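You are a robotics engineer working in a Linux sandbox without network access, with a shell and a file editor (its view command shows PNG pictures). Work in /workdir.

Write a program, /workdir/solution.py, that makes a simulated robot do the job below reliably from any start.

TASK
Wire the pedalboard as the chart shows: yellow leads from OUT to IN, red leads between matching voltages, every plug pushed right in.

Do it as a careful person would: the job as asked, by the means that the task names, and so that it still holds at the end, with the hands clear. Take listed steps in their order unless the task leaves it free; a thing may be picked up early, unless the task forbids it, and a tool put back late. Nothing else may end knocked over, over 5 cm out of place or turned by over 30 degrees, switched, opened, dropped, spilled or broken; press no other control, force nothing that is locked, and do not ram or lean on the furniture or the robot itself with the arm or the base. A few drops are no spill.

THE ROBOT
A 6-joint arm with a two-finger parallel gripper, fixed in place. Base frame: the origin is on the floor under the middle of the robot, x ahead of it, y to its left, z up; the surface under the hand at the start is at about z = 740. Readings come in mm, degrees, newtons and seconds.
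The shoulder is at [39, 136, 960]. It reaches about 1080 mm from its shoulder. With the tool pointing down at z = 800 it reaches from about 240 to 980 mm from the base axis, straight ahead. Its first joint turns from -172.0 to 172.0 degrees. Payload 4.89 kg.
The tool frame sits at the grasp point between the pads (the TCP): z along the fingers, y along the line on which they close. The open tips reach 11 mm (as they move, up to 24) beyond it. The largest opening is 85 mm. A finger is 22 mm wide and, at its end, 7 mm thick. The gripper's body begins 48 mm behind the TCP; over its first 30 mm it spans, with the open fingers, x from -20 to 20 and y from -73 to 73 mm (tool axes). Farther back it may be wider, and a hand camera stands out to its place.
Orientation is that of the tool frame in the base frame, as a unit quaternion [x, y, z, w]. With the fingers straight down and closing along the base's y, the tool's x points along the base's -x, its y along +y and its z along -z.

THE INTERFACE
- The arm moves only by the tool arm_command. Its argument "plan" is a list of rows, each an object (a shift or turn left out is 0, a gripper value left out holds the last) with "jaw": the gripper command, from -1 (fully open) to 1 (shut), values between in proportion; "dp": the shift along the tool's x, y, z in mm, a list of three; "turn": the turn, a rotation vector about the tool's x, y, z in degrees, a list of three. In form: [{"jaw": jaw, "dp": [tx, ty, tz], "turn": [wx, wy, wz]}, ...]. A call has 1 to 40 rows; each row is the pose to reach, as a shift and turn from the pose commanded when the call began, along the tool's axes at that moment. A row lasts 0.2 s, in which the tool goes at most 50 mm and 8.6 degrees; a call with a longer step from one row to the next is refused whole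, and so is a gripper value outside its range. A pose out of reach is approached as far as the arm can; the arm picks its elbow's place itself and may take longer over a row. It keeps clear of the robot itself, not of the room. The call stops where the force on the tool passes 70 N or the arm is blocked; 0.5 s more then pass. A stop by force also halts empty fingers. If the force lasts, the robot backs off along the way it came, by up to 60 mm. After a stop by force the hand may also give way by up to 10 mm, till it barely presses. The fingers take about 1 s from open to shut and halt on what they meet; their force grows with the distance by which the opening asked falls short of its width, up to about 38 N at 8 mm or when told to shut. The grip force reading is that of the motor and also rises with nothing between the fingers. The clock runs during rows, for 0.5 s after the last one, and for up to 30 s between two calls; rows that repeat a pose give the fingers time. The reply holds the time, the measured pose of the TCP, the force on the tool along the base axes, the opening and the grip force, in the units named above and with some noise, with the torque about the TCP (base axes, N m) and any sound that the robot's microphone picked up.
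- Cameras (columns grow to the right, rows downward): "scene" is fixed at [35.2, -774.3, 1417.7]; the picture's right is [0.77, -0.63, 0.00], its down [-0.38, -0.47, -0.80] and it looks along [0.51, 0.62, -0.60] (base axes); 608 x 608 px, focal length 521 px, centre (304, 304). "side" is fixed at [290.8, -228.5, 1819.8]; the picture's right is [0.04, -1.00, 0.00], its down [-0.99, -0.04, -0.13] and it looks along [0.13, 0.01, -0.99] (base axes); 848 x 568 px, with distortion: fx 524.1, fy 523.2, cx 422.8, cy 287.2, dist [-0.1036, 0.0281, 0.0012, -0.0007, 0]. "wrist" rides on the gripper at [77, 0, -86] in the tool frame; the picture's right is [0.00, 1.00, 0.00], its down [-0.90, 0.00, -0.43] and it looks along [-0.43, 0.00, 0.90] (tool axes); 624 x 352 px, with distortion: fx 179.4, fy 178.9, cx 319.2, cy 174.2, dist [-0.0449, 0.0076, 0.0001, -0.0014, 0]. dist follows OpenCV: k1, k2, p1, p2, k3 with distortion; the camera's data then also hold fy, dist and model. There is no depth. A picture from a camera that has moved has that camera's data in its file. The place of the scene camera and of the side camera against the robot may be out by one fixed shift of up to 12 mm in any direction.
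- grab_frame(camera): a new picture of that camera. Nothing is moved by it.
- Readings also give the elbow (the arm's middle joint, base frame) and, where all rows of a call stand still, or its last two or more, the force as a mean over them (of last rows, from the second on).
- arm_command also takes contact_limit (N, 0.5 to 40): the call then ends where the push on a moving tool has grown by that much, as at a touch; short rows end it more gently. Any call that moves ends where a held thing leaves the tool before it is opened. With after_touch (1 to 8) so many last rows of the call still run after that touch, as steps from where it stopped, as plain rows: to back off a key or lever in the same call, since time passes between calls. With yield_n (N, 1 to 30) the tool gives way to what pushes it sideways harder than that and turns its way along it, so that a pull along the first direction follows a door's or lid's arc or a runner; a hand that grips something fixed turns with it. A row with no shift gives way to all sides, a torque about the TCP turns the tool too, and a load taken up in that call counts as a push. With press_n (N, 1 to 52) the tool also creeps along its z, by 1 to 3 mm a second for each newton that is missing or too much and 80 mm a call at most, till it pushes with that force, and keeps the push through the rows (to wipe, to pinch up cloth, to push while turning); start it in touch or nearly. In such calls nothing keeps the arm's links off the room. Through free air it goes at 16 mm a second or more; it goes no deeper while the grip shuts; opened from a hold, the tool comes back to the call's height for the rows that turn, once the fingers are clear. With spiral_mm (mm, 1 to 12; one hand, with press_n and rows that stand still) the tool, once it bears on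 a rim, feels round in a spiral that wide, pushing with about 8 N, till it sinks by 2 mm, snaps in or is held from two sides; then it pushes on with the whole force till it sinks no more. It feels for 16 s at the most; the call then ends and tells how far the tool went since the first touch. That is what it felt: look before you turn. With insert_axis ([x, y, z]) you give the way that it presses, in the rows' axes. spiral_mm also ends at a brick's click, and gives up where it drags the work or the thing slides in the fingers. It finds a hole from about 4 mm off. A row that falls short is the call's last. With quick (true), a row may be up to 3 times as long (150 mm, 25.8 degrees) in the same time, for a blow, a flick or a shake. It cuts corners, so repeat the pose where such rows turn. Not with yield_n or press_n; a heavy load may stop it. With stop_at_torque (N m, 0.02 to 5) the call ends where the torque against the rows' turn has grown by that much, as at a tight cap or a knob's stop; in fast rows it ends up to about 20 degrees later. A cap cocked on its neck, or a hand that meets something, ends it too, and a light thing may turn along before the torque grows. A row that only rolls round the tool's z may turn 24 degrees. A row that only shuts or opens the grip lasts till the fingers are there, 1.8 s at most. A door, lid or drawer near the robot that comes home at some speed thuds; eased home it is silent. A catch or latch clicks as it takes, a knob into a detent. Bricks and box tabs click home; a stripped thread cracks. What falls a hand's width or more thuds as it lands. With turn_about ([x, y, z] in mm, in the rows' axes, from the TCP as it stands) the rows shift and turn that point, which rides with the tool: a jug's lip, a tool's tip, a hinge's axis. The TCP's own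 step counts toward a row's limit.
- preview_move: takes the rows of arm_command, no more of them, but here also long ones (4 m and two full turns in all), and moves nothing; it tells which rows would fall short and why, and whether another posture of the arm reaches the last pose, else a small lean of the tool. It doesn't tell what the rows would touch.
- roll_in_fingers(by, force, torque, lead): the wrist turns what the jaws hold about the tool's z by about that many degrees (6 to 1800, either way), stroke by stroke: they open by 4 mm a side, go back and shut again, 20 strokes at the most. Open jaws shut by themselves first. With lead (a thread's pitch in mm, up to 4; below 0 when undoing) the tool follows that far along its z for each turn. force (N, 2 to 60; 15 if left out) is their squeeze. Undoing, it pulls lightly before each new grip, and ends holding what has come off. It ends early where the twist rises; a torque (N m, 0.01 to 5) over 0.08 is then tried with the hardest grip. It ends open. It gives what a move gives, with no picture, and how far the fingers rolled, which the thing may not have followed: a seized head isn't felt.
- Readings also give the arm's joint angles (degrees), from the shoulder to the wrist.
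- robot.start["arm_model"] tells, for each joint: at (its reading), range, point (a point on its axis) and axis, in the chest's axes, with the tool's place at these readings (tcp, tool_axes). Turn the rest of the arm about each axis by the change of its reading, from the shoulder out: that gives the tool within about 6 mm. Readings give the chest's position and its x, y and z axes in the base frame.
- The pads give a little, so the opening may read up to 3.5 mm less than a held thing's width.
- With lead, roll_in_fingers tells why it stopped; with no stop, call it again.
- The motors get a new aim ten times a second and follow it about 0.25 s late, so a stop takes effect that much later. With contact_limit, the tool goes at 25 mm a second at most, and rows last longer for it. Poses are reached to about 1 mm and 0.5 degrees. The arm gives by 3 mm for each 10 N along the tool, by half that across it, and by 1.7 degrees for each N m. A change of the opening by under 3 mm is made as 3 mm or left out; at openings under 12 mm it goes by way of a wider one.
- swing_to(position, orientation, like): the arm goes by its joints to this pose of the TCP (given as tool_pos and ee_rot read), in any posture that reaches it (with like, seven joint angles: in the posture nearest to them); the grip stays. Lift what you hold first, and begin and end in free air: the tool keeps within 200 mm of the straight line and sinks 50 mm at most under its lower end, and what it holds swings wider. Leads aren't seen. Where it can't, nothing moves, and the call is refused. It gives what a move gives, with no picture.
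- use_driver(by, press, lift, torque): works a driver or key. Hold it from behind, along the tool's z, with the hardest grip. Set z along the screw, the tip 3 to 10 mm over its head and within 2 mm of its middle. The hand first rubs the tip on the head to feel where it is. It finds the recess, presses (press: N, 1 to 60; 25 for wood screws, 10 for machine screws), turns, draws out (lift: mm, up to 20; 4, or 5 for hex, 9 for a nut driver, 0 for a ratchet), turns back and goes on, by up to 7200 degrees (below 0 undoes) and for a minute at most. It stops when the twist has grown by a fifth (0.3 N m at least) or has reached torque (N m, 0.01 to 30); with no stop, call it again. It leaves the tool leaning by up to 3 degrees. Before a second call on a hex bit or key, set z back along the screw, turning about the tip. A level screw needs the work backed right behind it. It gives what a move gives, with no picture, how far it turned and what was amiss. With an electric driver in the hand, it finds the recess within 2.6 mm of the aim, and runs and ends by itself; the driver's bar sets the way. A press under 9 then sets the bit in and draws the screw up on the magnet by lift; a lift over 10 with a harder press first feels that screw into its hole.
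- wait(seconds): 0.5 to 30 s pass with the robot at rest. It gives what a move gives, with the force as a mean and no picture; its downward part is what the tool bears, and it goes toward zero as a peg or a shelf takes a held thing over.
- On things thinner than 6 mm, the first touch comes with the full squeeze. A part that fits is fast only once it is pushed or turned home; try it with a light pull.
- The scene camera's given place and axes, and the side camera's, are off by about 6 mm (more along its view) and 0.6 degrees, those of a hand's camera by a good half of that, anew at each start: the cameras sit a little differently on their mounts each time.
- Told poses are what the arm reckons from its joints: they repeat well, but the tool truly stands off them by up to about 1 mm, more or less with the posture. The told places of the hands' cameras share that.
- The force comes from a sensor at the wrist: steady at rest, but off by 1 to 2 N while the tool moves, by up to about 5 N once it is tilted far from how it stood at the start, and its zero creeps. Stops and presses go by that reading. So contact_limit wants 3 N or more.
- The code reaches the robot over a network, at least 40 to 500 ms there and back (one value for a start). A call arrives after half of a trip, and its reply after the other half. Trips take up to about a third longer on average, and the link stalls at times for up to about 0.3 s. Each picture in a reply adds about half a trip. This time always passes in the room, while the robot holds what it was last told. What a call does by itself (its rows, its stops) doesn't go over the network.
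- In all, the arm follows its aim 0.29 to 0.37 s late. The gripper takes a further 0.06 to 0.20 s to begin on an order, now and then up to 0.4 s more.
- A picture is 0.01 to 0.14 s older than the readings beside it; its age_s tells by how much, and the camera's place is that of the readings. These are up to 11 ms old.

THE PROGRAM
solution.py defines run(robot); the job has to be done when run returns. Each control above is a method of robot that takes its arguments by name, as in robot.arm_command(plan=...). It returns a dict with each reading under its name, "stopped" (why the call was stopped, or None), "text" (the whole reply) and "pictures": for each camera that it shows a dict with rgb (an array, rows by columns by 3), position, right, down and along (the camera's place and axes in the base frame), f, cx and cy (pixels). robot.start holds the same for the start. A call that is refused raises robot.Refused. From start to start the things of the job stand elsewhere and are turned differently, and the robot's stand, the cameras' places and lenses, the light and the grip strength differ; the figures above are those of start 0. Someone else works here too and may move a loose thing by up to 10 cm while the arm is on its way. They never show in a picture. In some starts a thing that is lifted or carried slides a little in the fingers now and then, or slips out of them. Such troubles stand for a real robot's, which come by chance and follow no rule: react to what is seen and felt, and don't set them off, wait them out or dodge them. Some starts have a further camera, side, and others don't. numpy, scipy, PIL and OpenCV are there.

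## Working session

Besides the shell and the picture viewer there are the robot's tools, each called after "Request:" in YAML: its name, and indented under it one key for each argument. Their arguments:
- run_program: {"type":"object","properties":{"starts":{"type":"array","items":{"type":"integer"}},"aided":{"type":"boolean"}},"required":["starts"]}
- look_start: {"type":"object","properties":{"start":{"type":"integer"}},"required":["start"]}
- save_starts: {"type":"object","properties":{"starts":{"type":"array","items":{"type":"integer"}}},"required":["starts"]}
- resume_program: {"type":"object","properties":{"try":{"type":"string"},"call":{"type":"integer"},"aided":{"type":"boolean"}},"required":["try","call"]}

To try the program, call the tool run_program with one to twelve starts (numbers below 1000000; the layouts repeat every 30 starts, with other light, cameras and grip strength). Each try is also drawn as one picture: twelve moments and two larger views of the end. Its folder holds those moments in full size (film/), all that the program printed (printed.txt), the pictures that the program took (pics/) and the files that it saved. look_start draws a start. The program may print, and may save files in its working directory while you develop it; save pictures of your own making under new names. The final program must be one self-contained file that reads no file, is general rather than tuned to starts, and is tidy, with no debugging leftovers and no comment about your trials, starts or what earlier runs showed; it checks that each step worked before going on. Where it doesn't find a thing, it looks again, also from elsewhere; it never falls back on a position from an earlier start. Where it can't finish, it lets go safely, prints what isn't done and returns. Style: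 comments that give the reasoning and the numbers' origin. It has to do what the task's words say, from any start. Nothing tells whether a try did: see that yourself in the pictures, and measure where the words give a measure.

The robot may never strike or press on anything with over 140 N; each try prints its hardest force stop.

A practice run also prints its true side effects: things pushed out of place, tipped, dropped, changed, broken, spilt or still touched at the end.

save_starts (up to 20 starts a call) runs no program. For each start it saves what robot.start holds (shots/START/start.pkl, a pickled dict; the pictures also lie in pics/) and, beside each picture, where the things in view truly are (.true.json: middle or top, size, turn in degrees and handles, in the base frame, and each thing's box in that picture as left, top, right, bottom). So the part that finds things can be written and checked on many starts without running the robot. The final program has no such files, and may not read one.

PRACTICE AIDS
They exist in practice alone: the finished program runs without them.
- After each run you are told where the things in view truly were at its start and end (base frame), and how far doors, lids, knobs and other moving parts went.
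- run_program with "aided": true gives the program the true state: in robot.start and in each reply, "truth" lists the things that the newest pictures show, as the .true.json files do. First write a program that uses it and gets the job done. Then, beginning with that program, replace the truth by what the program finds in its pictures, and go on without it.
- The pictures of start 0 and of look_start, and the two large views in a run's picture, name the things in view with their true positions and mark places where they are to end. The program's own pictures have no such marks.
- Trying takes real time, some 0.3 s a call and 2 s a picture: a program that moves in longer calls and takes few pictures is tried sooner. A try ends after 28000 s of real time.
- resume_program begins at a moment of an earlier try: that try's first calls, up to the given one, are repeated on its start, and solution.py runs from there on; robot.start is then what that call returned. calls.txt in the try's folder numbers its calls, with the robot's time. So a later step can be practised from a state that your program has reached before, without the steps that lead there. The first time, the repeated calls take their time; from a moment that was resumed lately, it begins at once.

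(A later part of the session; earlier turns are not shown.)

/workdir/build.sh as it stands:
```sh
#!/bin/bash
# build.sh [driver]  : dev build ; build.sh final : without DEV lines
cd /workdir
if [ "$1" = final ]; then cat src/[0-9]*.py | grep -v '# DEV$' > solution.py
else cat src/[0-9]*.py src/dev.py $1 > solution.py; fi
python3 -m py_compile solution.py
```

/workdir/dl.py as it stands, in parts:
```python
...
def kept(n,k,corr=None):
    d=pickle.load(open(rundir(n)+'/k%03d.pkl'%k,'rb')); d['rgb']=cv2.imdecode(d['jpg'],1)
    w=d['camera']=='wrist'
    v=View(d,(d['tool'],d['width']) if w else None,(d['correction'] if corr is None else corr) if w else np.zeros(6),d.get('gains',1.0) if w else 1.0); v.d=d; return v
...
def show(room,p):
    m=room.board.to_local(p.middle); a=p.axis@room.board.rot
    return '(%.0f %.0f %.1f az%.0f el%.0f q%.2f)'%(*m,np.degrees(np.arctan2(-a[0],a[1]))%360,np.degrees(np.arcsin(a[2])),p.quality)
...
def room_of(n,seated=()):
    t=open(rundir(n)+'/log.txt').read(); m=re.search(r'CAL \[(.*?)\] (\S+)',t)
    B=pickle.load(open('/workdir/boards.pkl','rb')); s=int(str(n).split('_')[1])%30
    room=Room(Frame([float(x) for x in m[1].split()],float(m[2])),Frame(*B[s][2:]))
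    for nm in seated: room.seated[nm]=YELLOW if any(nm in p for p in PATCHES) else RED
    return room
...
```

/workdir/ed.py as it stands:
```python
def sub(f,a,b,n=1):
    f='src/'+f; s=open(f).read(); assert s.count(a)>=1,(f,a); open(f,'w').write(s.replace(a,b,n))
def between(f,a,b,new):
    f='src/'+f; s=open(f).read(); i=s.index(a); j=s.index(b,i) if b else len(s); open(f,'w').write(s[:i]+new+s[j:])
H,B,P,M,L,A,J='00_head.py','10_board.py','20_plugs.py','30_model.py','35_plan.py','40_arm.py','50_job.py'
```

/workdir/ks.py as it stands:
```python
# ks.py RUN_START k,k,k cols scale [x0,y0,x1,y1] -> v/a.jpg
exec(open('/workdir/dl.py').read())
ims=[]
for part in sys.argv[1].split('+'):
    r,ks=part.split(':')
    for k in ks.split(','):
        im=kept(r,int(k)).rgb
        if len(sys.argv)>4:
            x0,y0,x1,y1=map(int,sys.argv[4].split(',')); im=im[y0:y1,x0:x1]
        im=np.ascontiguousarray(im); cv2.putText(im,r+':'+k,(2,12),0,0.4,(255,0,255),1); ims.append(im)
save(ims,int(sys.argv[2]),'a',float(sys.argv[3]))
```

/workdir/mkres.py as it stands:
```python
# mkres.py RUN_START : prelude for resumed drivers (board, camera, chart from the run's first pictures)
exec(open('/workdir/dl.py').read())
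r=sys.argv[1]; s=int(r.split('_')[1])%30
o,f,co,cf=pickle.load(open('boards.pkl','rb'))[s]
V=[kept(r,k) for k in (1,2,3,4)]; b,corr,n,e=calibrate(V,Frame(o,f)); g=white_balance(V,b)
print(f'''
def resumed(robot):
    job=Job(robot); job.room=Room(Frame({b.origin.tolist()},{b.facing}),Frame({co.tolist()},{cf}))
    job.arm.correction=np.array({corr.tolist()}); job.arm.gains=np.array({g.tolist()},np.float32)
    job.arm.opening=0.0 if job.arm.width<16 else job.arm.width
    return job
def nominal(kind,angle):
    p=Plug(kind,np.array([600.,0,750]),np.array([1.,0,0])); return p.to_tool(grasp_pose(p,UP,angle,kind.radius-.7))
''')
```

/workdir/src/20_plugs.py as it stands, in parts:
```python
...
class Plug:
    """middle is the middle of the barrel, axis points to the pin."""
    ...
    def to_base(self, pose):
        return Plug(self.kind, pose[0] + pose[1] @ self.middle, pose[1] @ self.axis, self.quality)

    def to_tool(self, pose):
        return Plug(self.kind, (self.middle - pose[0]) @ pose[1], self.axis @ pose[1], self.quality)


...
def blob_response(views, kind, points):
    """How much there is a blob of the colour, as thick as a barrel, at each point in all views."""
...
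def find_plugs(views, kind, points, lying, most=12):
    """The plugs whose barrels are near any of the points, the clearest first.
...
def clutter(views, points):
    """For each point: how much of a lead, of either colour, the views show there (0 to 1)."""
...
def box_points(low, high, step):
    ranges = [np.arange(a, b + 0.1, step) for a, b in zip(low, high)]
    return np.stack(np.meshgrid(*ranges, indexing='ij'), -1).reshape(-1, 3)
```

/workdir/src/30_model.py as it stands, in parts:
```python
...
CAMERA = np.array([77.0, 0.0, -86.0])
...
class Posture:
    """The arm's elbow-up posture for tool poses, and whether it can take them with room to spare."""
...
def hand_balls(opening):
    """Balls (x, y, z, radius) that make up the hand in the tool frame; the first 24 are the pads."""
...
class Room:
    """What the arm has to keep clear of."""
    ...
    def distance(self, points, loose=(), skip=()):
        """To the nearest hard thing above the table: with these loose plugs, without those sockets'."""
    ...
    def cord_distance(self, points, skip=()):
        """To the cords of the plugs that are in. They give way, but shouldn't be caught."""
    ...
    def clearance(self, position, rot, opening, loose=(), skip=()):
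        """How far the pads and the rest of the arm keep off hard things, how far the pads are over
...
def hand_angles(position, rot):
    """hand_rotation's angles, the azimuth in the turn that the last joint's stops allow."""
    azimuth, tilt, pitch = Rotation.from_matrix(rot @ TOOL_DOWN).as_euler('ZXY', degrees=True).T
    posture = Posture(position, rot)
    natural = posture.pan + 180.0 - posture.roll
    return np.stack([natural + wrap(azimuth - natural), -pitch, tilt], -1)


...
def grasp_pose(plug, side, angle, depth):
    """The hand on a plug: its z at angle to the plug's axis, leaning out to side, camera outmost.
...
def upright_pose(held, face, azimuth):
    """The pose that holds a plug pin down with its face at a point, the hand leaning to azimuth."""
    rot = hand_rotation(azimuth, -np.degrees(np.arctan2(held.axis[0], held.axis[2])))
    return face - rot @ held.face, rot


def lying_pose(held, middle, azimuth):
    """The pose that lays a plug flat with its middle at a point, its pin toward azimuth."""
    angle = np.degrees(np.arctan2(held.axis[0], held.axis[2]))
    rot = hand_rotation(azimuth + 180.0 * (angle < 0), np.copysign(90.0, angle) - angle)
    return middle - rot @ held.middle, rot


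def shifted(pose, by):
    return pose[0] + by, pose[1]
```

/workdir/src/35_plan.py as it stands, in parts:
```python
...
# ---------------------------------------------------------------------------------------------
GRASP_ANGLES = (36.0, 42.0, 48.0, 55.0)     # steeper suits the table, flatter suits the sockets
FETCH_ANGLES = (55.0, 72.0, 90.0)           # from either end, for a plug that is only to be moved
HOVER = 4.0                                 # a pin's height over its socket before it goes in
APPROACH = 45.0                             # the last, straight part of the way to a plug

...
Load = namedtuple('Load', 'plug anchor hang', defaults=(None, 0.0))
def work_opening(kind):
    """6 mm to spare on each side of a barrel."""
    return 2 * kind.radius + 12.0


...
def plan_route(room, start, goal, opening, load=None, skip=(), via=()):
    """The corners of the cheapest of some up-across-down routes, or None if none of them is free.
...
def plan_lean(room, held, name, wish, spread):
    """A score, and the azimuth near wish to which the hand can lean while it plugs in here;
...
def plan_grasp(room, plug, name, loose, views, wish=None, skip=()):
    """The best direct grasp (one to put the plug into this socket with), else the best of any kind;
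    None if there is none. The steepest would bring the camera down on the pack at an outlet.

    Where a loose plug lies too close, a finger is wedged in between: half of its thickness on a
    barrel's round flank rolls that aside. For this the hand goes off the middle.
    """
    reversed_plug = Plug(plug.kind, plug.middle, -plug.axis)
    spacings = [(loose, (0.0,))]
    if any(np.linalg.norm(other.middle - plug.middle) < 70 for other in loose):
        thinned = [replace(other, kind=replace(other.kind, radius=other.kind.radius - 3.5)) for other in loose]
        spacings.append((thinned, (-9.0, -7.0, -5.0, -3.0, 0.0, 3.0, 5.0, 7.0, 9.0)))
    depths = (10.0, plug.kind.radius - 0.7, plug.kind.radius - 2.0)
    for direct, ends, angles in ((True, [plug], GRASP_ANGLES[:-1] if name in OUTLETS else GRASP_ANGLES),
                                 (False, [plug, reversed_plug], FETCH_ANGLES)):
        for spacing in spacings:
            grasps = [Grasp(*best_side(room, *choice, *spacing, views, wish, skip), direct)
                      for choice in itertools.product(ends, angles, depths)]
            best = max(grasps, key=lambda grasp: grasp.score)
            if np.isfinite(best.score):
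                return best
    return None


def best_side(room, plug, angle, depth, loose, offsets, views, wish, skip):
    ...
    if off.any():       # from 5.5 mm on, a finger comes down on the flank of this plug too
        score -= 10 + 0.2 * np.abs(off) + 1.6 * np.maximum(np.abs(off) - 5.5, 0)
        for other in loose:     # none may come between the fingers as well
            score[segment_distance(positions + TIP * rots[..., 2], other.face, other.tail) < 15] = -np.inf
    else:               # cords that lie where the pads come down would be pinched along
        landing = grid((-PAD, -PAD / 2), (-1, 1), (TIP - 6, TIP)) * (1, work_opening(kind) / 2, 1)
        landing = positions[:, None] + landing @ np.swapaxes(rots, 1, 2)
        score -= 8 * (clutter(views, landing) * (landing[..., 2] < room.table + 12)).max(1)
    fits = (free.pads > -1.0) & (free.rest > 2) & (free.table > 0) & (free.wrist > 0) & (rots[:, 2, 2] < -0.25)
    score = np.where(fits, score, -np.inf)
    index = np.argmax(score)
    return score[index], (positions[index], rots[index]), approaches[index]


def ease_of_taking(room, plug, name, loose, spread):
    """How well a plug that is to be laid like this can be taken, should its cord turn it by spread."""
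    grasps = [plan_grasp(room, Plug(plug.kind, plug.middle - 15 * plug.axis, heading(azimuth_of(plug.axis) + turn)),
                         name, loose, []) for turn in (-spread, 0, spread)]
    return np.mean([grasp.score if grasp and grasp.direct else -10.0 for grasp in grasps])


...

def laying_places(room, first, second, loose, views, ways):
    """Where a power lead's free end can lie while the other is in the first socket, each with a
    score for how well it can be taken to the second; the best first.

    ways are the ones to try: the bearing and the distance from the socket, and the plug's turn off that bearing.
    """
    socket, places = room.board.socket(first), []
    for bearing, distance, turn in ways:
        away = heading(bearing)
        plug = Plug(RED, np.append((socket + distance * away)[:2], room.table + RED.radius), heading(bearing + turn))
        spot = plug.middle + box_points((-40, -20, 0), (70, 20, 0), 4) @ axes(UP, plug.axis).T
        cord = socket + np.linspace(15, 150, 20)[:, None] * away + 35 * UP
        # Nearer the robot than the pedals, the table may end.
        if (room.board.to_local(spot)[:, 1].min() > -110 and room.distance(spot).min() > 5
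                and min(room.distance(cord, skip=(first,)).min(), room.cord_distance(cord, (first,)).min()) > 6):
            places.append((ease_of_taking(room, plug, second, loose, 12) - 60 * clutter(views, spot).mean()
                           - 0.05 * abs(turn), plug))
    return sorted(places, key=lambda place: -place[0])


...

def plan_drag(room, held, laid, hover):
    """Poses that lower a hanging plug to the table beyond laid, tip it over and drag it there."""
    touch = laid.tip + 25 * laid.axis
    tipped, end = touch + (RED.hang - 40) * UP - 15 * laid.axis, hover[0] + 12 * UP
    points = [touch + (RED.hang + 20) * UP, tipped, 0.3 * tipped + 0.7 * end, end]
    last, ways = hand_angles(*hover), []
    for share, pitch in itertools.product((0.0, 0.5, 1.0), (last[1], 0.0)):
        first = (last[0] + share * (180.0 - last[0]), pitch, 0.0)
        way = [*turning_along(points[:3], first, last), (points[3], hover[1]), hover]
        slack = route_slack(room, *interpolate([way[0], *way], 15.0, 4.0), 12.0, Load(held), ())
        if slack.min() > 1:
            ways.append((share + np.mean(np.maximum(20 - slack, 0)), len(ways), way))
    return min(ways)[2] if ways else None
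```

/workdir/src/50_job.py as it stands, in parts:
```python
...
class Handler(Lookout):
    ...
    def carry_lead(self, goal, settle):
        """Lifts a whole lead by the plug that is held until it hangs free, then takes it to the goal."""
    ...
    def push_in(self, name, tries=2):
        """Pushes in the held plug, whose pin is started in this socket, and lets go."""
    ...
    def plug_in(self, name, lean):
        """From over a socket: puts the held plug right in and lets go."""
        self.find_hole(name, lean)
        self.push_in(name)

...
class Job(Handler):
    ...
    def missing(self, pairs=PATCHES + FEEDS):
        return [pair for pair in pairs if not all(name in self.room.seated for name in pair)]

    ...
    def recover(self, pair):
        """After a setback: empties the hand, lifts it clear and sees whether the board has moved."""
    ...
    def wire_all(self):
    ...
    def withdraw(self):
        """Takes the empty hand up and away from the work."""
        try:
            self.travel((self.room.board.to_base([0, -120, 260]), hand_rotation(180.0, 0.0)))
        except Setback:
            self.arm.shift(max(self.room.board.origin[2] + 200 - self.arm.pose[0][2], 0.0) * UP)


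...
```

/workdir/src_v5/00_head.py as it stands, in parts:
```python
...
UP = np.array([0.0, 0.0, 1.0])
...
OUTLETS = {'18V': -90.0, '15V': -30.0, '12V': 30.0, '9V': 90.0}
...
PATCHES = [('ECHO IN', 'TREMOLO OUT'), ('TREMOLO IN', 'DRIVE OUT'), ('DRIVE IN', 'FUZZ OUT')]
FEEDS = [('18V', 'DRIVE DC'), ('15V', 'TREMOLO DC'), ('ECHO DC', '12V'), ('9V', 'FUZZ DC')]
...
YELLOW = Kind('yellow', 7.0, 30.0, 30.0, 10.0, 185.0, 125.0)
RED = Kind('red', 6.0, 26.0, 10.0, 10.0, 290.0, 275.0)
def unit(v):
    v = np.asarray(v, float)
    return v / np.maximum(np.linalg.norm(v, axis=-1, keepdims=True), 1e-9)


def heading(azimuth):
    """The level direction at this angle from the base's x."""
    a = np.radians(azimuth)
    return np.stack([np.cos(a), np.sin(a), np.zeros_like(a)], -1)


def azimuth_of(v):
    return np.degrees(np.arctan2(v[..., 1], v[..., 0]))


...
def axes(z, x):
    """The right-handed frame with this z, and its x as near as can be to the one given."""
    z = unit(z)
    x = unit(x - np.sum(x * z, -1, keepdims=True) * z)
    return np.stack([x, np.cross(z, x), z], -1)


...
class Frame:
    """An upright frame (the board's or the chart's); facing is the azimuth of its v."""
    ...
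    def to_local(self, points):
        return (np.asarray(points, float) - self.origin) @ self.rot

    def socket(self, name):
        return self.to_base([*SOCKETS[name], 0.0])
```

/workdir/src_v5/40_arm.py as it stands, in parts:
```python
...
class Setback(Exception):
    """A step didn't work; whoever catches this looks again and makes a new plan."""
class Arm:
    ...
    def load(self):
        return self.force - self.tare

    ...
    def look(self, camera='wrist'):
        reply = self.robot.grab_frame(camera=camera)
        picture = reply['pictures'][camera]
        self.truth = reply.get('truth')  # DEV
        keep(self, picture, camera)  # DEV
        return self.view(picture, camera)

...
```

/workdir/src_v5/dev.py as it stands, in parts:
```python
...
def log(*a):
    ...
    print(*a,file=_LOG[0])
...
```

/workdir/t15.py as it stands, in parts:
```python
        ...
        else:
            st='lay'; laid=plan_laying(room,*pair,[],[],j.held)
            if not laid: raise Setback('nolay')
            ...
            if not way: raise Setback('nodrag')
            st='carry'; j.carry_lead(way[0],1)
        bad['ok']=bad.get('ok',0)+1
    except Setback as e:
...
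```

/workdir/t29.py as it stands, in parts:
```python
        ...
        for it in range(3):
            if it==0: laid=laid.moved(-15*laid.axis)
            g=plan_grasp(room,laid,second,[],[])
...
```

View /workdir/v/a.jpg

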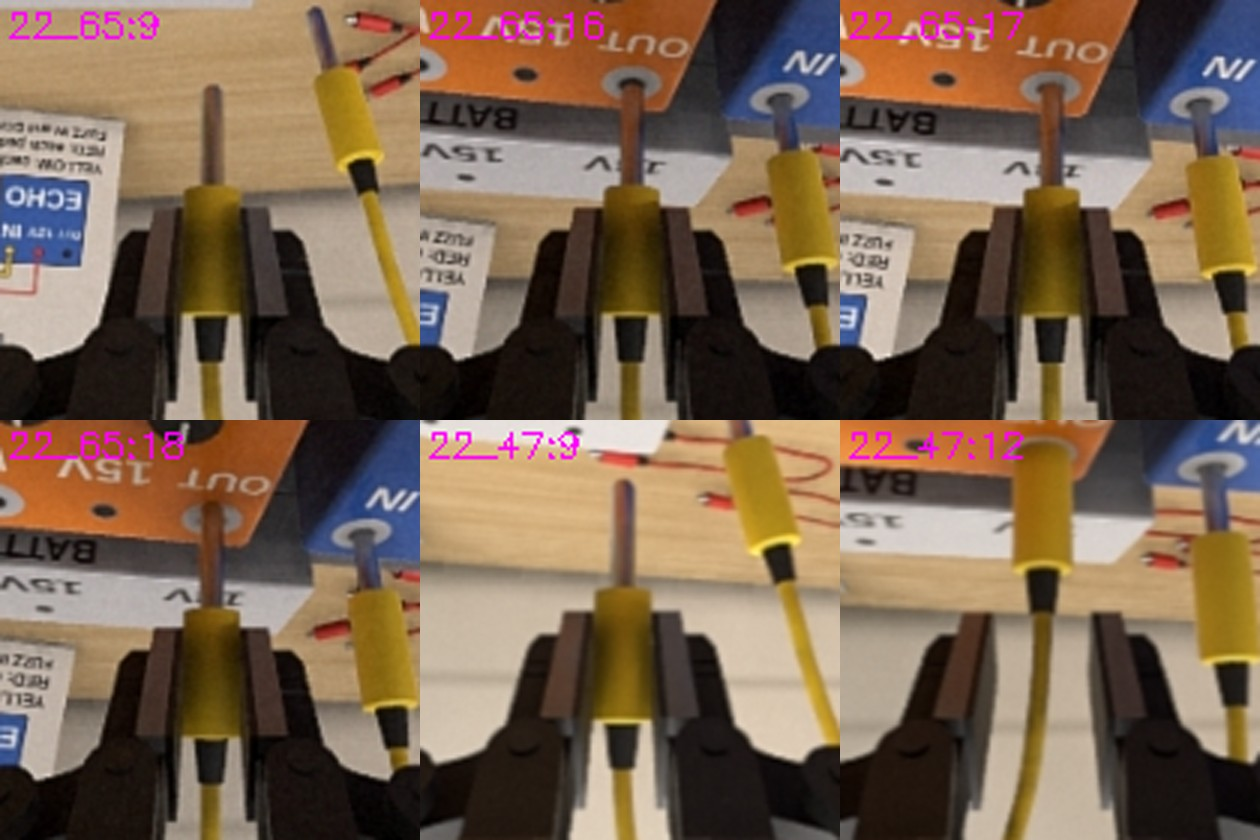

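```bash
cd /workdir && python3 ks.py 23_47:3,7,11,15,19,23,27,30,32 3 1.6 230,80,500,330
```

```text
(1200, 1296, 3)
```

View /workdir/v/a.jpg

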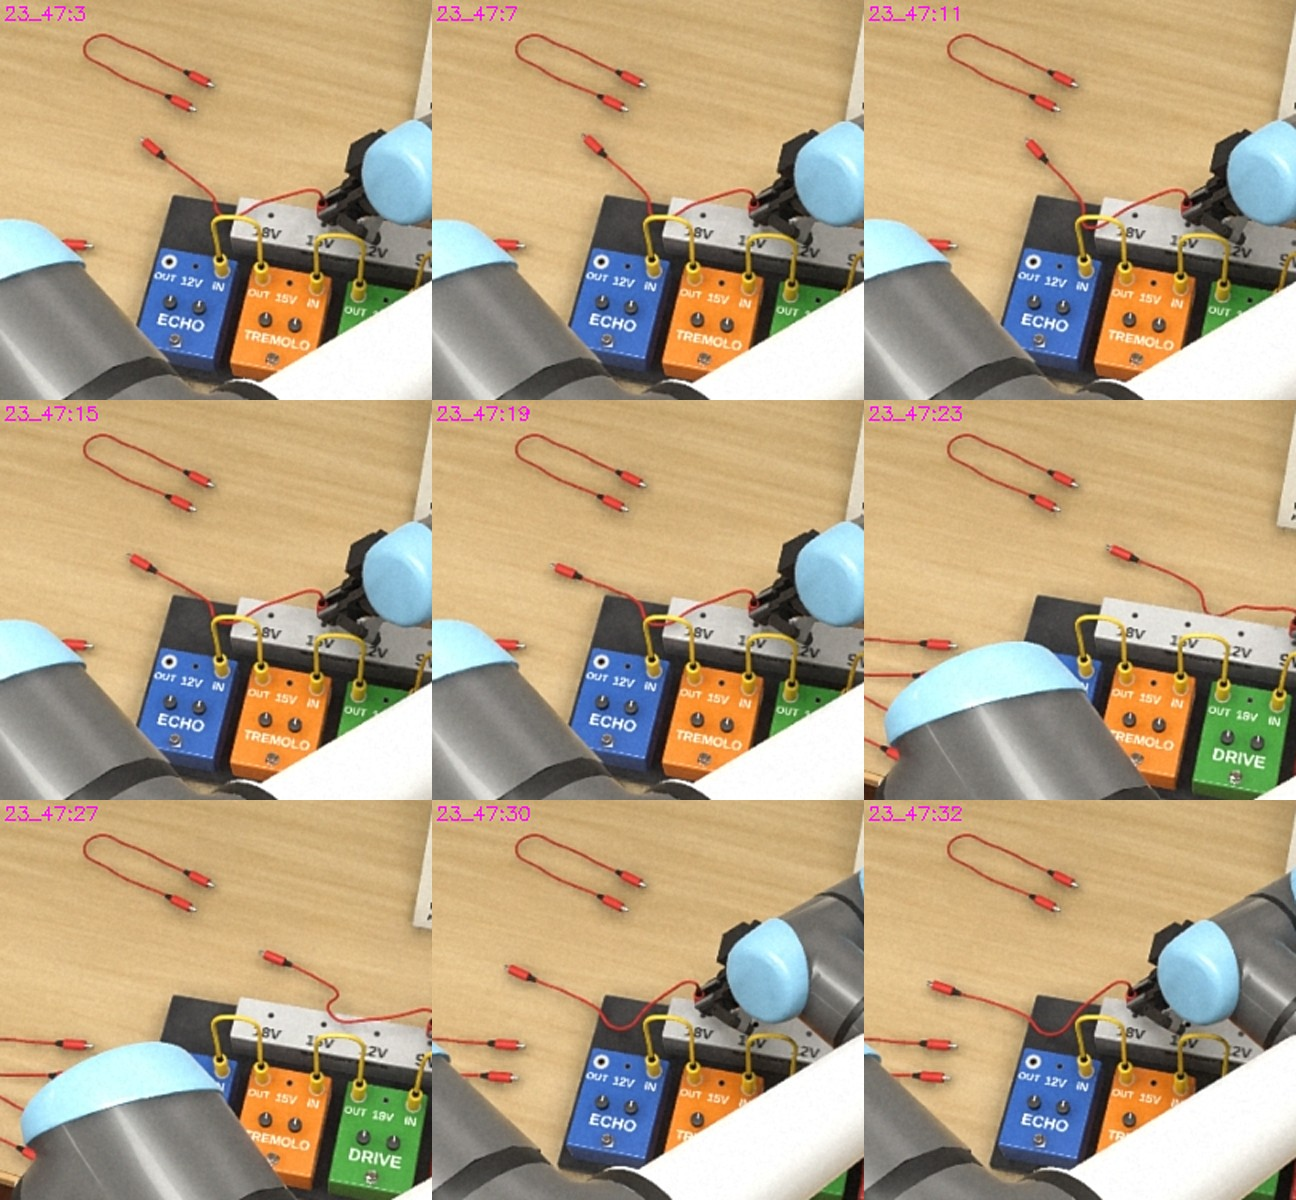

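```bash
cd /workdir && cat > t30.py <<'EOF'
exec(open('dl.py').read())
B=pickle.load(open('boards.pkl','rb'))
def nominal(kind,angle):
    p=Plug(kind,np.array([600.,0,750]),np.array([1.,0,0])); return p.to_tool(grasp_pose(p,UP,angle,kind.radius-.7))
for s in range(0,30):
    o,f,co,cf=B[s]; o=o.copy(); o[2]=805.5; room=Room(Frame(o,f),Frame(co,cf)); b=room.board; out=[]
    for p in PATCHES:
        for n in p: room.seated[n]=YELLOW
    for first,second in FEEDS:
        room.seated[first]=RED; txt=''
        if first in('15V','9V'):
          for ang in (55,62,68):
            best=(-99,0)
            for az in np.arange(0,360,7.5):
                p=Plug(RED,np.append((b.socket(first)+240*heading(f+az))[:2],746),heading(f+az))
                if b.to_local(p.middle)[1]<60 or room.distance(np.array([p.tip+40*p.axis,p.tail]) ).min()<25: continue
                c=room.clearance(*grasp_pose(p,UP,ang,5.3),24.)
                if c.rest>2 and c.pads>0: best=max(best,(c.wrist,az))
            l=plan_lean(room,nominal(RED,ang),second,azimuth_of(b.socket(second)-b.socket(first)),75)
            txt+=' %d:w%d@%d %s'%(ang,*best,'%d/%d'%(l[0],(l[1]-f)%360) if l else 'X')
          out.append(txt+' |')
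        room.seated[second]=RED
    print(s,int(o[0]),*out)
EOF
python3 t30.py
```

```text
0 524  55:w11@90 5/201 62:w28@90 2/208 68:w33@22 X |  55:w0@300 8/214 62:w14@300 6/244 68:w32@300 4/251 |
1 620  55:w8@90 8/163 62:w26@90 4/156 68:w43@7 X |  55:w-14@60 8/214 62:w7@67 6/244 68:w14@67 4/251 |
2 750  55:w6@90 8/163 62:w24@90 4/156 68:w31@90 X |  55:w-19@60 8/214 62:w3@67 6/244 68:w14@67 4/251 |
3 766  55:w0@90 8/163 62:w17@90 4/156 68:w27@90 X |  55:w-27@60 8/214 62:w-3@67 6/244 68:w16@270 4/251 |
4 593  55:w12@90 8/163 62:w31@90 4/156 68:w36@90 X |  55:w-8@60 8/214 62:w14@67 6/244 68:w15@67 4/251 |
5 673  55:w7@37 8/163 62:w29@22 4/156 68:w50@22 X |  55:w6@30 8/214 62:w23@30 6/244 68:w44@30 4/251 |
6 665  55:w4@7 8/163 62:w20@22 4/156 68:w39@30 X |  55:w-7@300 8/214 62:w6@300 6/244 68:w28@300 4/251 |
7 617  55:w12@90 8/163 62:w30@90 4/156 68:w35@90 X |  55:w-10@60 8/214 62:w13@67 6/244 68:w15@67 4/251 |
8 697  55:w4@7 8/163 62:w22@7 4/156 68:w38@30 X |  55:w-12@22 8/214 62:w9@22 6/244 68:w35@22 4/251 |
9 625  55:w7@90 8/163 62:w25@90 4/156 68:w45@7 X |  55:w-12@292 8/214 62:w6@67 6/244 68:w19@292 4/251 |
10 540  55:w25@90 8/178 62:w43@90 4/156 68:w48@90 X |  55:w9@60 8/214 62:w19@67 6/244 68:w22@67 4/251 |
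11 708  55:w7@90 8/163 62:w25@90 4/156 68:w35@22 X |  55:w-16@60 8/214 62:w5@67 6/244 68:w15@37 4/251 |
12 705  55:w10@90 8/163 62:w29@90 4/156 68:w35@90 X |  55:w-13@60 8/214 62:w9@67 6/244 68:w14@67 4/251 |
13 649  55:w15@90 8/163 62:w34@90 4/156 68:w39@90 X |  55:w-6@60 8/214 62:w15@67 6/244 68:w16@67 4/251 |
14 764  55:w-3@90 8/163 62:w11@90 4/156 68:w25@45 X |  55:w-23@292 8/214 62:w-3@292 6/244 68:w22@292 4/251 |
15 713  55:w13@90 8/163 62:w32@90 4/156 68:w37@90 X |  55:w-10@60 8/214 62:w12@67 6/244 68:w18@30 4/251 |
16 665  55:w5@15 8/163 62:w26@15 4/156 68:w46@7 X |  55:w-10@300 8/214 62:w5@300 6/244 68:w28@300 4/251 |
17 668  55:w14@90 8/163 62:w33@90 4/156 68:w37@90 X |  55:w-8@60 8/214 62:w14@67 6/244 68:w19@292 4/251 |
18 732  55:w2@90 8/163 62:w20@90 4/156 68:w30@30 X |  55:w-6@300 8/214 62:w6@300 6/244 68:w28@300 4/251 |
19 609  55:w5@15 8/163 62:w33@7 4/156 68:w57@7 X |  55:w-11@22 8/214 62:w10@22 6/244 68:w36@22 4/251 |
20 620  55:w15@90 8/163 62:w34@90 4/156 68:w38@90 X |  55:w-5@60 8/214 62:w15@67 6/244 68:w16@67 4/251 |
21 577  55:w5@30 8/163 62:w30@30 4/156 68:w53@22 X |  55:w8@315 8/214 62:w24@315 6/244 68:w45@315 4/251 |
22 598  55:w2@15 8/163 62:w26@7 4/156 68:w52@7 X |  55:w-22@60 8/214 62:w0@67 6/244 68:w18@37 4/251 |
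23 636  55:w5@37 8/163 62:w25@37 4/156 68:w46@37 X |  55:w-34@285 8/214 62:w-4@270 6/244 68:w21@270 4/251 |
24 620  55:w7@90 8/163 62:w25@90 4/156 68:w41@15 X |  55:w-15@60 8/214 62:w6@67 6/244 68:w14@67 4/251 |
25 681  55:w5@30 8/163 62:w27@15 4/156 68:w44@15 X |  55:w-30@45 8/214 62:w3@37 6/244 68:w29@37 4/251 |
26 716  55:w4@90 8/163 62:w22@90 4/156 68:w34@30 X |  55:w-15@292 8/214 62:w5@15 6/244 68:w28@22 4/251 |
27 572  55:w11@90 8/163 62:w29@90 4/156 68:w34@90 X |  55:w-9@60 8/214 62:w13@67 6/244 68:w15@67 4/251 |
28 702  55:w4@22 8/163 62:w20@30 4/156 68:w38@37 X |  55:w-23@292 8/214 62:w-3@292 6/244 68:w22@292 4/251 |
29 710  55:w4@22 8/163 62:w21@37 4/156 68:w38@15 X |  55:w-17@37 8/214 62:w5@37 6/244 68:w24@270 4/251 |
```

```bash
cd /workdir && cat > t31.py <<'EOF'
exec(open('dl.py').read())
B=pickle.load(open('boards.pkl','rb'))
def nominal(kind,angle):
    p=Plug(kind,np.array([600.,0,750]),np.array([1.,0,0])); return p.to_tool(grasp_pose(p,UP,angle,kind.radius-.7))
for s in (0,3):
    o,f,co,cf=B[s]; o=o.copy(); o[2]=805.5; room=Room(Frame(o,f),Frame(co,cf)); b=room.board; out=[]
    for p in PATCHES:
        for n in p: room.seated[n]=YELLOW
    for ang in (48,55,58,60,62):
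        h=nominal(RED,ang)
        for lean in (165,180,195):
            pose=upright_pose(h,b.socket('TREMOLO DC'),f+lean); c=room.clearance(*pose,20.,skip=('TREMOLO DC',))
            balls=hand_balls(20.); P=pose[0]+balls[:,:3]@pose[1].T; g=room.distance(P)-balls[:,3]; i=24+np.argmin(g[24:])
            print(s,ang,lean,np.round(c,1),balls[i],b.to_local(P[i]).round(),'span %d'%Posture(*pose).span, 'cam',b.to_local(pose[0]+pose[1]@CAMERA).round())
EOF
python3 t31.py
```

```text
0 48 165 [-99. -99. -99. -99. -99.] [ -5.          18.         -14.23111111   8.        ] [-77. -22.  40.] span 176 cam [ -88. -131.   28.]
0 48 180 [-99. -99. -99. -99. -99.] [  5.          18.         -14.23111111   8.        ] [-71. -34.  33.] span 171 cam [ -53. -135.   28.]
0 48 195 [  4.6   8.5  70.1   7.7 186.5] [ -5.         -18.         -14.23111111   8.        ] [-28. -22.  40.] span 187 cam [ -18. -131.   28.]
0 55 165 [-99. -99. -99. -99. -99.] [  5.         -18.         -14.23111111   8.        ] [-45. -39.  30.] span 174 cam [ -88. -131.   12.]
0 55 180 [-99. -99. -99. -99. -99.] [  6.         -24.         -28.23111111  13.        ] [-29. -47.  37.] span 164 cam [ -53. -135.   12.]
0 55 195 [-99. -99. -99. -99. -99.] [  5.          18.         -14.23111111   8.        ] [-61. -39.  30.] span 176 cam [ -18. -131.   12.]
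0 58 165 [-99. -99. -99. -99. -99.] [  6.         -24.         -28.23111111  13.        ] [-42. -53.  34.] span 176 cam [ -88. -130.    5.]
0 58 180 [-99. -99. -99. -99. -99.] [  6.         -24.         -28.23111111  13.        ] [-29. -48.  34.] span 166 cam [ -53. -135.    5.]
0 58 195 [-99. -99. -99. -99. -99.] [  6.          24.         -28.23111111  13.        ] [-64. -53.  34.] span 173 cam [ -18. -130.    5.]
0 60 165 [-99. -99. -99. -99. -99.] [  6.         -24.         -28.23111111  13.        ] [-42. -53.  32.] span 179 cam [ -87. -129.   -0.]
0 60 180 [-99. -99. -99. -99. -99.] [  6.         -24.         -28.23111111  13.        ] [-29. -48.  32.] span 168 cam [ -53. -134.   -0.]
0 60 195 [-99. -99. -99. -99. -99.] [  6.          24.         -28.23111111  13.        ] [-63. -53.  32.] span 172 cam [ -18. -129.   -0.]
0 62 165 [-99. -99. -99. -99. -99.] [  6.         -24.         -28.23111111  13.        ] [-42. -53.  31.] span 183 cam [ -87. -129.   -5.]
0 62 180 [-99. -99. -99. -99. -99.] [  6.          24.         -28.23111111  13.        ] [-77. -49.  31.] span 171 cam [ -53. -133.   -5.]
0 62 195 [-99. -99. -99. -99. -99.] [  6.          24.         -28.23111111  13.        ] [-63. -53.  31.] span 173 cam [ -18. -129.   -5.]
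3 48 165 [  4.6   8.5  70.1   7.7 187.9] [ -5.          18.         -14.23111111   8.        ] [-77. -22.  40.] span 430 cam [ -88. -131.   28.]
3 48 180 [  4.6  12.6  70.1  11.8 195.4] [  5.         -18.         -14.23111111   8.        ] [-35. -34.  33.] span 423 cam [ -53. -135.   28.]
3 48 195 [  4.6   8.5  70.1   7.7 190.7] [ -5.         -18.         -14.23111111   8.        ] [-28. -22.  40.] span 430 cam [ -18. -131.   28.]
3 55 165 [  4.5   8.2  70.    8.8 200.2] [  5.         -18.         -14.23111111   8.        ] [-45. -39.  30.] span 425 cam [ -88. -131.   12.]
3 55 180 [  4.5   9.   70.   12.4 208.4] [  6.         -24.         -28.23111111  13.        ] [-29. -47.  37.] span 417 cam [ -53. -135.   12.]
3 55 195 [  4.5   8.2  70.    8.8 203. ] [  5.          18.         -14.23111111   8.        ] [-61. -39.  30.] span 424 cam [ -18. -131.   12.]
3 58 165 [  3.8   5.9  69.3   9.3 205. ] [  6.         -24.         -28.23111111  13.        ] [-42. -53.  34.] span 425 cam [ -88. -130.    5.]
3 58 180 [  3.8   6.3  69.3  12.9 213.6] [  6.         -24.         -28.23111111  13.        ] [-29. -48.  34.] span 416 cam [ -53. -135.    5.]
3 58 195 [  3.8   5.9  69.3   9.3 208.1] [  6.          24.         -28.23111111  13.        ] [-64. -53.  34.] span 423 cam [ -18. -130.    5.]
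3 60 165 [  3.3   4.   68.8   9.6 207.9] [  6.         -24.         -28.23111111  13.        ] [-42. -53.  32.] span 426 cam [ -87. -129.   -0.]
3 60 180 [  3.3   4.4  68.8  13.3 216.6] [  6.         -24.         -28.23111111  13.        ] [-29. -48.  32.] span 417 cam [ -53. -134.   -0.]
3 60 195 [  3.3   4.   68.8   9.6 211.1] [  6.          24.         -28.23111111  13.        ] [-63. -53.  32.] span 424 cam [ -18. -129.   -0.]
3 62 165 [  2.9   2.2  68.4  10.  210.4] [  6.         -24.         -28.23111111  13.        ] [-42. -53.  31.] span 427 cam [ -87. -129.   -5.]
3 62 180 [  2.9   2.6  68.4  13.7 219.4] [  6.         -24.         -28.23111111  13.        ] [-29. -49.  31.] span 418 cam [ -53. -133.   -5.]
3 62 195 [  2.9   2.2  68.4  10.  213.7] [  6.          24.         -28.23111111  13.        ] [-63. -53.  31.] span 426 cam [ -18. -129.   -5.]
```

```bash
cd /workdir && cat > t32.py <<'EOF'
exec(open('dl.py').read())
room=room_of('22_47'); b=room.board
ks=[(1,2),(5,6),(9,10),(13,14),(17,18),(21,22),(25,26)]
for a,c in ks:
    vs=[kept('23_47',a),kept('23_47',c)]; p,r=vs[0].d['tool']
    pts=p+box_points((-90,-90,-290),(90,90,-200),3.0)
    res=blob_response(vs,RED,pts); q=pts[np.argsort(-res)[:10]].mean(0); d=q-p; x=unit(r[:,0]*(1,1,0))
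    print(hand_angles(p,r).round(),'out %.0f side %.0f down %.0f'%(d@x,d@np.cross(UP,x),d[2]),res.max().round(2))
for k in (3,7,11,15,19,23,27,30,32):
    v=kept('23_47',k); pts=b.to_base(box_points((-400,60,-59.5),(0,260,-59.5),2.5))
    print(k,[show(room,p) for p in find_plugs([v],RED,pts,True) if b.to_local(p.middle)[1]<235 and room.distance(p.middle[None])[0]>5])
EOF
python3 t32.py
```

```text
[275.  -0.   0.] out 92 side 81 down -201 0.08
[228.  -0.   0.] out -23 side 54 down -276 0.52
[180. -20.  -0.] out -57 side 46 down -268 0.37
[275. -36.  -0.] out -30 side 22 down -270 0.35
[180.   0.  -0.] out 7 side -13 down -266 0.59
[275.  -0.  -0.] out 53 side -25 down -272 0.0
[180.  -0.  -0.] out -21 side 26 down -270 0.58
3 ['(-249 179 -59.5 az58 el0 q0.94)']
7 ['(-238 185 -59.5 az54 el0 q0.95)', '(-30 138 -59.5 az133 el0 q0.54)']
11 ['(-224 181 -59.5 az50 el0 q0.95)']
15 ['(-257 156 -59.5 az68 el0 q0.96)', '(-30 139 -59.5 az134 el0 q0.50)']
19 ['(-262 142 -59.5 az76 el0 q0.95)', '(-30 139 -59.5 az134 el0 q0.53)']
23 ['(-119 195 -59.5 az74 el0 q0.95)']
27 ['(-97 192 -59.5 az75 el0 q0.95)']
30 ['(-318 130 -59.5 az74 el0 q0.95)']
32 ['(-322 107 -59.5 az80 el0 q0.95)']
```

```bash
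cd /workdir && cat > e6.py <<'EOF'
from ed import *
sub(L,'''GRASP_ANGLES = (36.0, 42.0, 48.0, 55.0)     # steeper suits the table, flatter suits the sockets''',
'''GRASP_ANGLES = (36.0, 42.0, 48.0, 53.0, 58.0)   # steeper suits the table, flatter suits the sockets''')
sub(L,'''FETCH_ANGLES = (55.0, 72.0, 90.0)           # from either end, for a plug that is only to be moved
HOVER = 4.0                                 # a pin's height over its socket before it goes in
APPROACH = 45.0                             # the last, straight part of the way to a plug''',
'''FETCH_ANGLES = (55.0, 72.0, 90.0)       # from either end, for a plug that is only to be moved
HOVER = 4.0                             # a pin's height over its socket before it goes in
APPROACH = 45.0                         # the last, straight part of the way to a plug''')
sub(L,'''GRASP_ANGLES = (36.0, 42.0, 48.0, 53.0, 58.0)   # steeper suits the table, flatter suits the sockets''',
'''GRASP_ANGLES = (36.0, 42.0, 48.0)       # steeper suits the table, flatter suits the sockets''')
sub(L,'''    None if there is none. The steepest would bring the camera down on the pack at an outlet.

''','''    None if there is none. At an outlet a steep grasp would bring the camera down on the pack;
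    at the pedals it can be as steep as lets the fingers pass over the knobs.

''')
sub(L,'''    for direct, ends, angles in ((True, [plug], GRASP_ANGLES[:-1] if name in OUTLETS else GRASP_ANGLES),
                                 (False, [plug, reversed_plug], FETCH_ANGLES)):
''','''    steep = () if name in OUTLETS else (55.0,) if plug.kind is YELLOW else (54.0, 58.0)
    for direct, ends, angles in ((True, [plug], GRASP_ANGLES + steep), (False, [plug, reversed_plug], FETCH_ANGLES)):
''')
sub(L,'''    fits = (free.pads > -1.0) & (free.rest > 2) & (free.table > 0) & (free.wrist > 0) & (rots[:, 2, 2] < -0.25)
''','''    # If it must, the wrist may brush a patch lead's arch, which springs back from a third of its height.
    fits = (free.pads > -1.0) & (free.rest > 2) & (free.table > 0) & (free.wrist > -28) & (rots[:, 2, 2] < -0.25)
''')
between(L,'def laying_places(','def plan_drag(','''def laying_places(room, first, second, loose, views, bearings):
    """Where a power lead's free end can lie while the other is in the first socket, each with a
    score for how well it can be taken to the second; the best first.

    Its cord turns it till it points away from the socket, and lets it lie 240 mm from there.
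    """
    socket, places = room.board.socket(first), []
    for away in heading(bearings):
        plug = Plug(RED, np.append((socket + 240 * away)[:2], room.table + RED.radius), away)
        spot = plug.middle + box_points((-40, -20, 0), (70, 20, 0), 4) @ axes(UP, away).T
        cord = socket + np.linspace(15, 150, 20)[:, None] * away + 35 * UP
        # Nearer the robot than the pedals, the table may end.
        if (room.board.to_local(spot)[:, 1].min() > -110 and room.distance(spot).min() > 5
                and min(room.distance(cord, skip=(first,)).min(), room.cord_distance(cord, (first,)).min()) > 6):
            places.append((ease_of_taking(room, plug, second, loose, 10) - 60 * clutter(views, spot).mean(), plug))
    return sorted(places, key=lambda place: -place[0])


def plan_laying(room, first, second, loose, views, held):
    """For a power lead on its way to the first socket: how its free end will lie, the hand's
    lean at the socket, and the way there; None if there is none.

    The free end is dragged behind the plug that is held. The cord has to leave the hand at its
    back, so the hand must be able to lean the other way.
    """
    plans = []
    for score, laid in laying_places(room, first, second, loose, views, np.arange(0.0, 360.0, 7.5)):
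        lean = plan_lean(room, held, first, azimuth_of(-laid.axis), 60)
        over = room.board.socket(first) + (RED.pin + HOVER) * UP
        way = lean and plan_drag(room, held, laid, upright_pose(held, over, lean.azimuth))
        if way:
            plans.append((score + 0.5 * lean.score, laid, lean.azimuth, way))
    return max(plans, key=lambda plan: plan[0])[1:] if plans else None


def plan_turning(room, first, second, loose, views, held, start):
    """For a free end that is held the wrong way: the poses that lay it down again, nearby if
    that can be, so that it can be taken the right way; None if there are none."""
    anchor = room.plug_in(first, RED).tail
    bearing = azimuth_of(start[0] - anchor)
    for spread in (30.0, 180.0):
        for score, laid in laying_places(room, first, second, loose, views, bearing + np.arange(-spread, spread, 7.5)):
            down = lying_pose(held, laid.middle + 1.5 * UP, azimuth_of(laid.axis))
            free = room.clearance(*down, work_opening(RED), loose)
            if score > -5 and min(free.pads, free.rest, free.wrist + 20) > 2:
                corners = plan_route(room, start, shifted(down, 25 * UP), 12.0, Load(held, anchor), (first,))
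                if corners:
                    return [*corners, shifted(down, 10 * UP), down]
    return None


''')
sub(L,'''    grasps = [plan_grasp(room, Plug(plug.kind, plug.middle - 15 * plug.axis, heading(azimuth_of(plug.axis) + turn)),
                         name, loose, []) for turn in (-spread, 0, spread)]
''','''    grasps = [plan_grasp(room, Plug(plug.kind, plug.middle - 10 * plug.axis, heading(azimuth_of(plug.axis) + turn)),
                         name, loose, []) for turn in (-spread, 0, spread)]
''')
EOF
python3 e6.py; sed -i 's/if it==0: laid=laid.moved(-15\*laid.axis)/if it==0: laid=laid.moved(-3*laid.axis)/' t29.py
(python3 t29.py 0 > o0.txt 2>&1 & python3 t29.py 1 > o1.txt 2>&1; wait); sort -n o0.txt o1.txt
```

```text
0 L98 a48 w13 2s| L76 a58 w1 1s| L46 a48 w12 2s| L61 a58 w-3 2s|
1 L95 a48 w11 2s| L72 a58 w-6 1s| L72 a42 w44 2s| L57 a58 w-13 2s|
2 L88 a54 w10 1s| L73 a58 w-6 1s| L66 a42 w37 2s| L58 a58 w-15 2s|
3 L97 a54 w18 1s| L75 a58 w-12 1s| L67 a48 w22 2s| L255 a58 w-9 2s|
4 L96 a48 w15 1s| L73 a58 w1 1s| L66 a42 w41 2s| L58 a58 w-6 1s|
5 L31 a58 w11 2s| L23 a58 w14 1s| L106 a42 w30 3s| L256 a58 w4 2s|
6 L100 a54 w19 2s| L25 a58 w2 1s| L70 a48 w22 2s| L302 a58 w0 2s|
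7 L96 a48 w15 1s| L73 a58 w0 1s| L66 a42 w41 1s| L58 a58 w-7 2s|
8 L99 a54 w13 2s| L24 a58 w7 1s| L69 a48 w15 2s| L256 a58 w-13 2s|
9 L90 a54 w12 2s| L75 a58 w-4 1s| L67 a42 w37 2s| L59 a58 w-11 2s|
10 L91 a48 w25 2s| L76 a58 w20 1s| L61 a42 w48 2s| L61 a58 w14 2s|
11 L91 a54 w16 2s| L76 a58 w-1 1s| L69 a42 w41 2s| L61 a58 w-9 1s|
12 L97 a48 w14 1s| L75 a58 w0 1s| L67 a42 w42 1s| L255 a58 w-21 1s|
13 L94 a48 w18 1s| L71 a58 w2 1s| L71 a42 w51 2s| L56 a58 w-8 2s|
14 L96 a58 w13 2s| L74 a58 w-17 1s| L66 a48 w11 2s| L246 a58 w11 2s|
15 L96 a48 w16 2s| L73 a58 w2 1s| L66 a42 w43 2s| L58 a58 w-8 2s|
16 L93 a58 w5 2s| L25 a58 w11 1s| L70 a48 w10 2s| L303 a58 w-1 2s|
17 L91 a48 w16 2s| L76 a58 w6 1s| L61 a42 w38 2s| L61 a58 w-1 2s|
18 L95 a54 w16 2s| L72 a58 w-12 1s| L72 a42 w40 2s| L297 a58 w-7 2s|
19 L94 a58 w5 2s| L26 a58 w9 1s| L71 a48 w9 2s| L26 a58 w-10 3s|
20 L95 a48 w17 2s| L72 a58 w3 1s| L72 a42 w51 1s| L57 a58 w-5 2s|
21 L31 a58 w19 2s| L23 a58 w15 1s| L106 a42 w37 2s| L308 a58 w4 2s|
22 L95 a54 w14 2s| L20 a58 w3 1s| L65 a48 w16 2s| L57 a58 w-18 2s|
23 L26 a58 w17 1s| L41 a58 w4 1s| L79 a48 w5 2s| L259 a58 w-10 1s|
24 L93 a54 w17 2s| L70 a58 w-10 1s| L70 a42 w41 2s| L63 a58 w-6 2s|
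25 L97 a58 w7 2s| L22 a58 w15 1s| L75 a48 w6 2s| L255 a58 w-2 2s|
26 L97 a54 w22 2s| L74 a58 w-7 1s| L67 a42 w35 2s| L59 a58 w-15 3s|
27 L91 a48 w13 2s| L76 a58 w3 1s| L69 a42 w43 2s| L61 a58 w-2 2s|
28 L98 a58 w12 2s| L31 a58 w9 1s| L68 a48 w4 2s| L256 a58 w-5 2s|
29 L98 a58 w7 2s| L31 a58 w10 1s| L76 a48 w7 2s| L256 a58 w-1 2s|
```

```bash
cd /workdir && python3 - <<'EOF'
s=open('t15.py').read()
a=s.index("            st='lay'"); b=s.index("            st='carry'; j.carry_lead(way[0],1)\n        bad")
s=s[:a]+"""            st='lay'; plan=plan_laying(room,*pair,[],[],j.held)
            if not plan: raise Setback('nolay')
            way=plan[2]
"""+s[b:]
open('t15.py','w').write(s)
EOF
(timeout 550 python3 t15.py 1 90 > o0.txt 2>&1 & timeout 550 python3 t15.py 2 90 > o1.txt 2>&1; wait); cat o0.txt o1.txt
```

```text
{'ok': 84}
16 15V grasp nograsp (-398 244 -59.5 az304 el0 q1.00) r928 
{'ok': 74}
```

```bash
cd /workdir && grep -n "SETBACK" runs/022_start46/log.txt | head -3; awk '/^SETBACK/{exit} {a[NR]=$0} END{for(i=NR-62;i<NR;i++) print a[i]}' runs/022_start46/log.txt | cut -c1-150 | grep -v PUSH; sed -n 306,316p runs/022_start46/calls.txt
```

```text
558:SETBACK ('15V', 'TREMOLO DC') the plug is not home in TREMOLO DC
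575:SETBACK ('15V', 'TREMOLO DC') something is in the way
592:SETBACK ('15V', 'TREMOLO DC') something is in the way
   t576 (4.6/0.0) 3r  p [672.2, -8.4, 861.2] F [-4.3, -0.0, 30.3] w 7.5 e11.6/0.62 
   t577 (3.9/0.0) 3r  p [672.4, -8.1, 860.9] F [-4.0, -0.7, 36.8] w 7.5 e15.3/0.83 
   t579 (3.5/0.0) 3r  p [673.1, -7.6, 860.6] F [-4.7, -0.5, 44.9] w 7.5 e19.1/1.05 
   t580 (3.2/0.0) 3r  p [673.0, -7.7, 860.6] F [-6.3, 1.2, 53.7] w 7.5 e23.0/1.19 
   t581 (2.9/0.0) 2r  p [672.3, -7.4, 860.9] F [-1.7, -1.5, 14.6] w 7.5 e4.2/0.50 
FELT 2.7
   t584 (5.9/0.0) 2r  p [671.8, -7.7, 861.3] F [-1.3, -2.7, -1.0] w 20.0 e4.6/0.42 
   t586 (7.6/0.0) 9r  p [656.9, -3.2, 860.4] F [-2.2, -4.0, -3.4] w 20.5 e2.7/0.21 
   k074 wrist
STANDING TREMOLO DC 0 -4.375 0.2 0.92 
   t589 (10.1/0.0) 10r  p [670.4, -8.2, 863.2] F [-2.3, -1.6, -0.9] w 20.5 e2.5/0.29 
   t591 (5.1/0.0) 2r  p [670.4, -8.1, 862.6] F [-1.2, -1.2, -0.8] w 7.5 e3.1/0.29 
PRESS 7.5
   t592 (3.8/0.0) 3r  p [670.9, -8.2, 862.6] F [-2.6, -0.4, 7.1] w 7.5 e1.2/0.27 
   t593 (3.7/0.0) 3r  p [671.4, -8.3, 862.6] F [-2.7, -0.6, 15.1] w 7.5 e5.1/0.34 
   t595 (4.3/0.0) 3r  p [671.4, -8.0, 861.9] F [-2.2, -1.2, 22.2] w 7.5 e8.4/0.70 
   t596 (4.3/0.0) 3r  p [672.1, -7.8, 861.4] F [-2.2, 0.1, 29.6] w 7.5 e11.9/0.73 
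   t598 (4.5/0.0) 3r  p [672.6, -7.9, 861.1] F [-2.3, 0.6, 37.6] w 7.5 e15.6/1.11 
   t599 (4.6/0.0) 3r  p [672.7, -7.2, 860.8] F [-2.2, 0.4, 43.9] w 7.5 e19.3/1.32 
   t600 (4.0/0.0) 3r  p [672.6, -7.1, 860.7] F [-4.6, 0.2, 52.4] w 7.5 e23.2/1.54 
   t602 (3.8/0.0) 2r  p [672.4, -6.8, 860.8] F [0.4, -0.4, 15.5] w 7.5 e5.2/0.66 
FELT 2.6
   t604 (7.8/0.0) 2r  p [671.6, -7.0, 861.5] F [-0.9, -2.9, -0.9] w 20.0 e5.6/0.71 
   t606 (7.8/0.0) 9r  p [656.7, -3.2, 860.4] F [-2.2, -3.7, -3.6] w 20.5 e2.7/0.13 
   k075 wrist
STANDING TREMOLO DC 0 -4.375 0.2 0.92 
   t609 (9.9/0.0) 10r  p [670.5, -8.4, 863.2] F [-2.2, -1.9, -1.0] w 20.5 e2.4/0.24 
   t611 (4.6/0.0) 2r  p [670.5, -8.2, 863.4] F [-1.2, -0.8, -0.4] w 7.5 e2.3/0.24 
PRESS 7.5
   t612 (4.1/0.0) 3r  p [670.5, -8.1, 863.4] F [-2.6, -0.3, 9.1] w 7.5 e2.0/0.28 
   t614 (4.1/0.0) 3r  p [671.2, -8.1, 863.3] F [-2.3, -0.5, 16.9] w 7.5 e5.8/0.54 
   t615 (3.8/0.0) 3r  p [671.6, -7.9, 862.8] F [-2.3, -1.3, 23.5] w 7.5 e9.3/0.73 
   t616 (3.9/0.0) 3r  p [672.3, -7.7, 862.2] F [-2.0, -0.5, 31.0] w 7.5 e12.7/1.08 
   t618 (4.1/0.0) 3r  p [672.5, -7.4, 861.2] F [-1.6, 0.4, 36.3] w 7.5 e15.7/1.31 
   t619 (4.0/0.0) 3r  p [672.1, -6.8, 861.1] F [-4.3, 1.8, 44.6] w 7.5 e19.6/1.31 
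   t620 (4.5/0.0) 3r  p [672.2, -6.5, 860.9] F [-3.9, 1.1, 52.5] w 7.5 e23.4/1.53 
   t622 (3.9/0.0) 2r  p [671.1, -6.4, 860.7] F [0.7, -0.6, 15.8] w 7.5 e4.8/0.73 
FELT 2.5
   t624 (7.3/0.0) 2r  p [670.6, -6.9, 861.1] F [-0.6, -2.9, -1.2] w 20.0 e5.1/0.72 
   t627 (7.3/0.0) 9r  p [656.7, -2.9, 860.7] F [-2.0, -4.1, -3.4] w 20.5 e2.5/0.05 
   k076 wrist
STANDING TREMOLO DC 0 -4.125 0.9 0.76 
   t628 (3.2/0.0) 2r  p [622.8, 9.9, 895.6] F [-1.6, -2.8, -3.4] w 20.5 e3.2/0.05 
306 555.3 s arm_command
307 555.4 s grab_frame
308 556.8 s arm_command
309 557.9 s arm_command
310 559.3 s arm_command
311 560.7 s arm_command
312 561.8 s arm_command
313 561.9 s grab_frame
314 564.3 s arm_command
315 565.7 s arm_command
316 565.8 s grab_frame
```

```bash
cd /workdir && awk '/^SETBACK/{exit} {print}' runs/022_start46/log.txt | grep -E "^(GRASP|HOLD|PROBE)" | tail -5; python3 mkres.py 22_46 > d_x.py && cat >> d_x.py <<'EOF'
_pc=plan_carry; _n=[0]
def plan_carry(*a):
    _n[0]+=1
    return None if _n[0] in (1,3) else _pc(*a)
def run(robot):
    job=resumed(robot); arm=job.arm; room=job.room; b=room.board
    ang=-hand_angles(*arm.pose)[1]; log('ang',ang)
    job.held=nominal(RED,round(ang))
    for p in PATCHES+FEEDS[:1]:
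        for n in p: room.seated[n]=YELLOW if p in PATCHES else RED
    room.seated['15V']=RED
    try: job.push_in('TREMOLO DC')
    except Setback as e: print(e); log('SETBACK',e); job.recover(FEEDS[1])
    job.wire_all(); job.withdraw(); arm.look(); print(job.missing())
EOF
./build.sh d_x.py
```

```text
HOLD 0.625 
GRASP 7.3 [47. 35.  0.] 55.0 True 
HOLD 1.125 
PROBE 0 0 1.8 [-0.1  0.4 -3.8] [-1.8  0.7  6.5]
HOLD 0.125 
```

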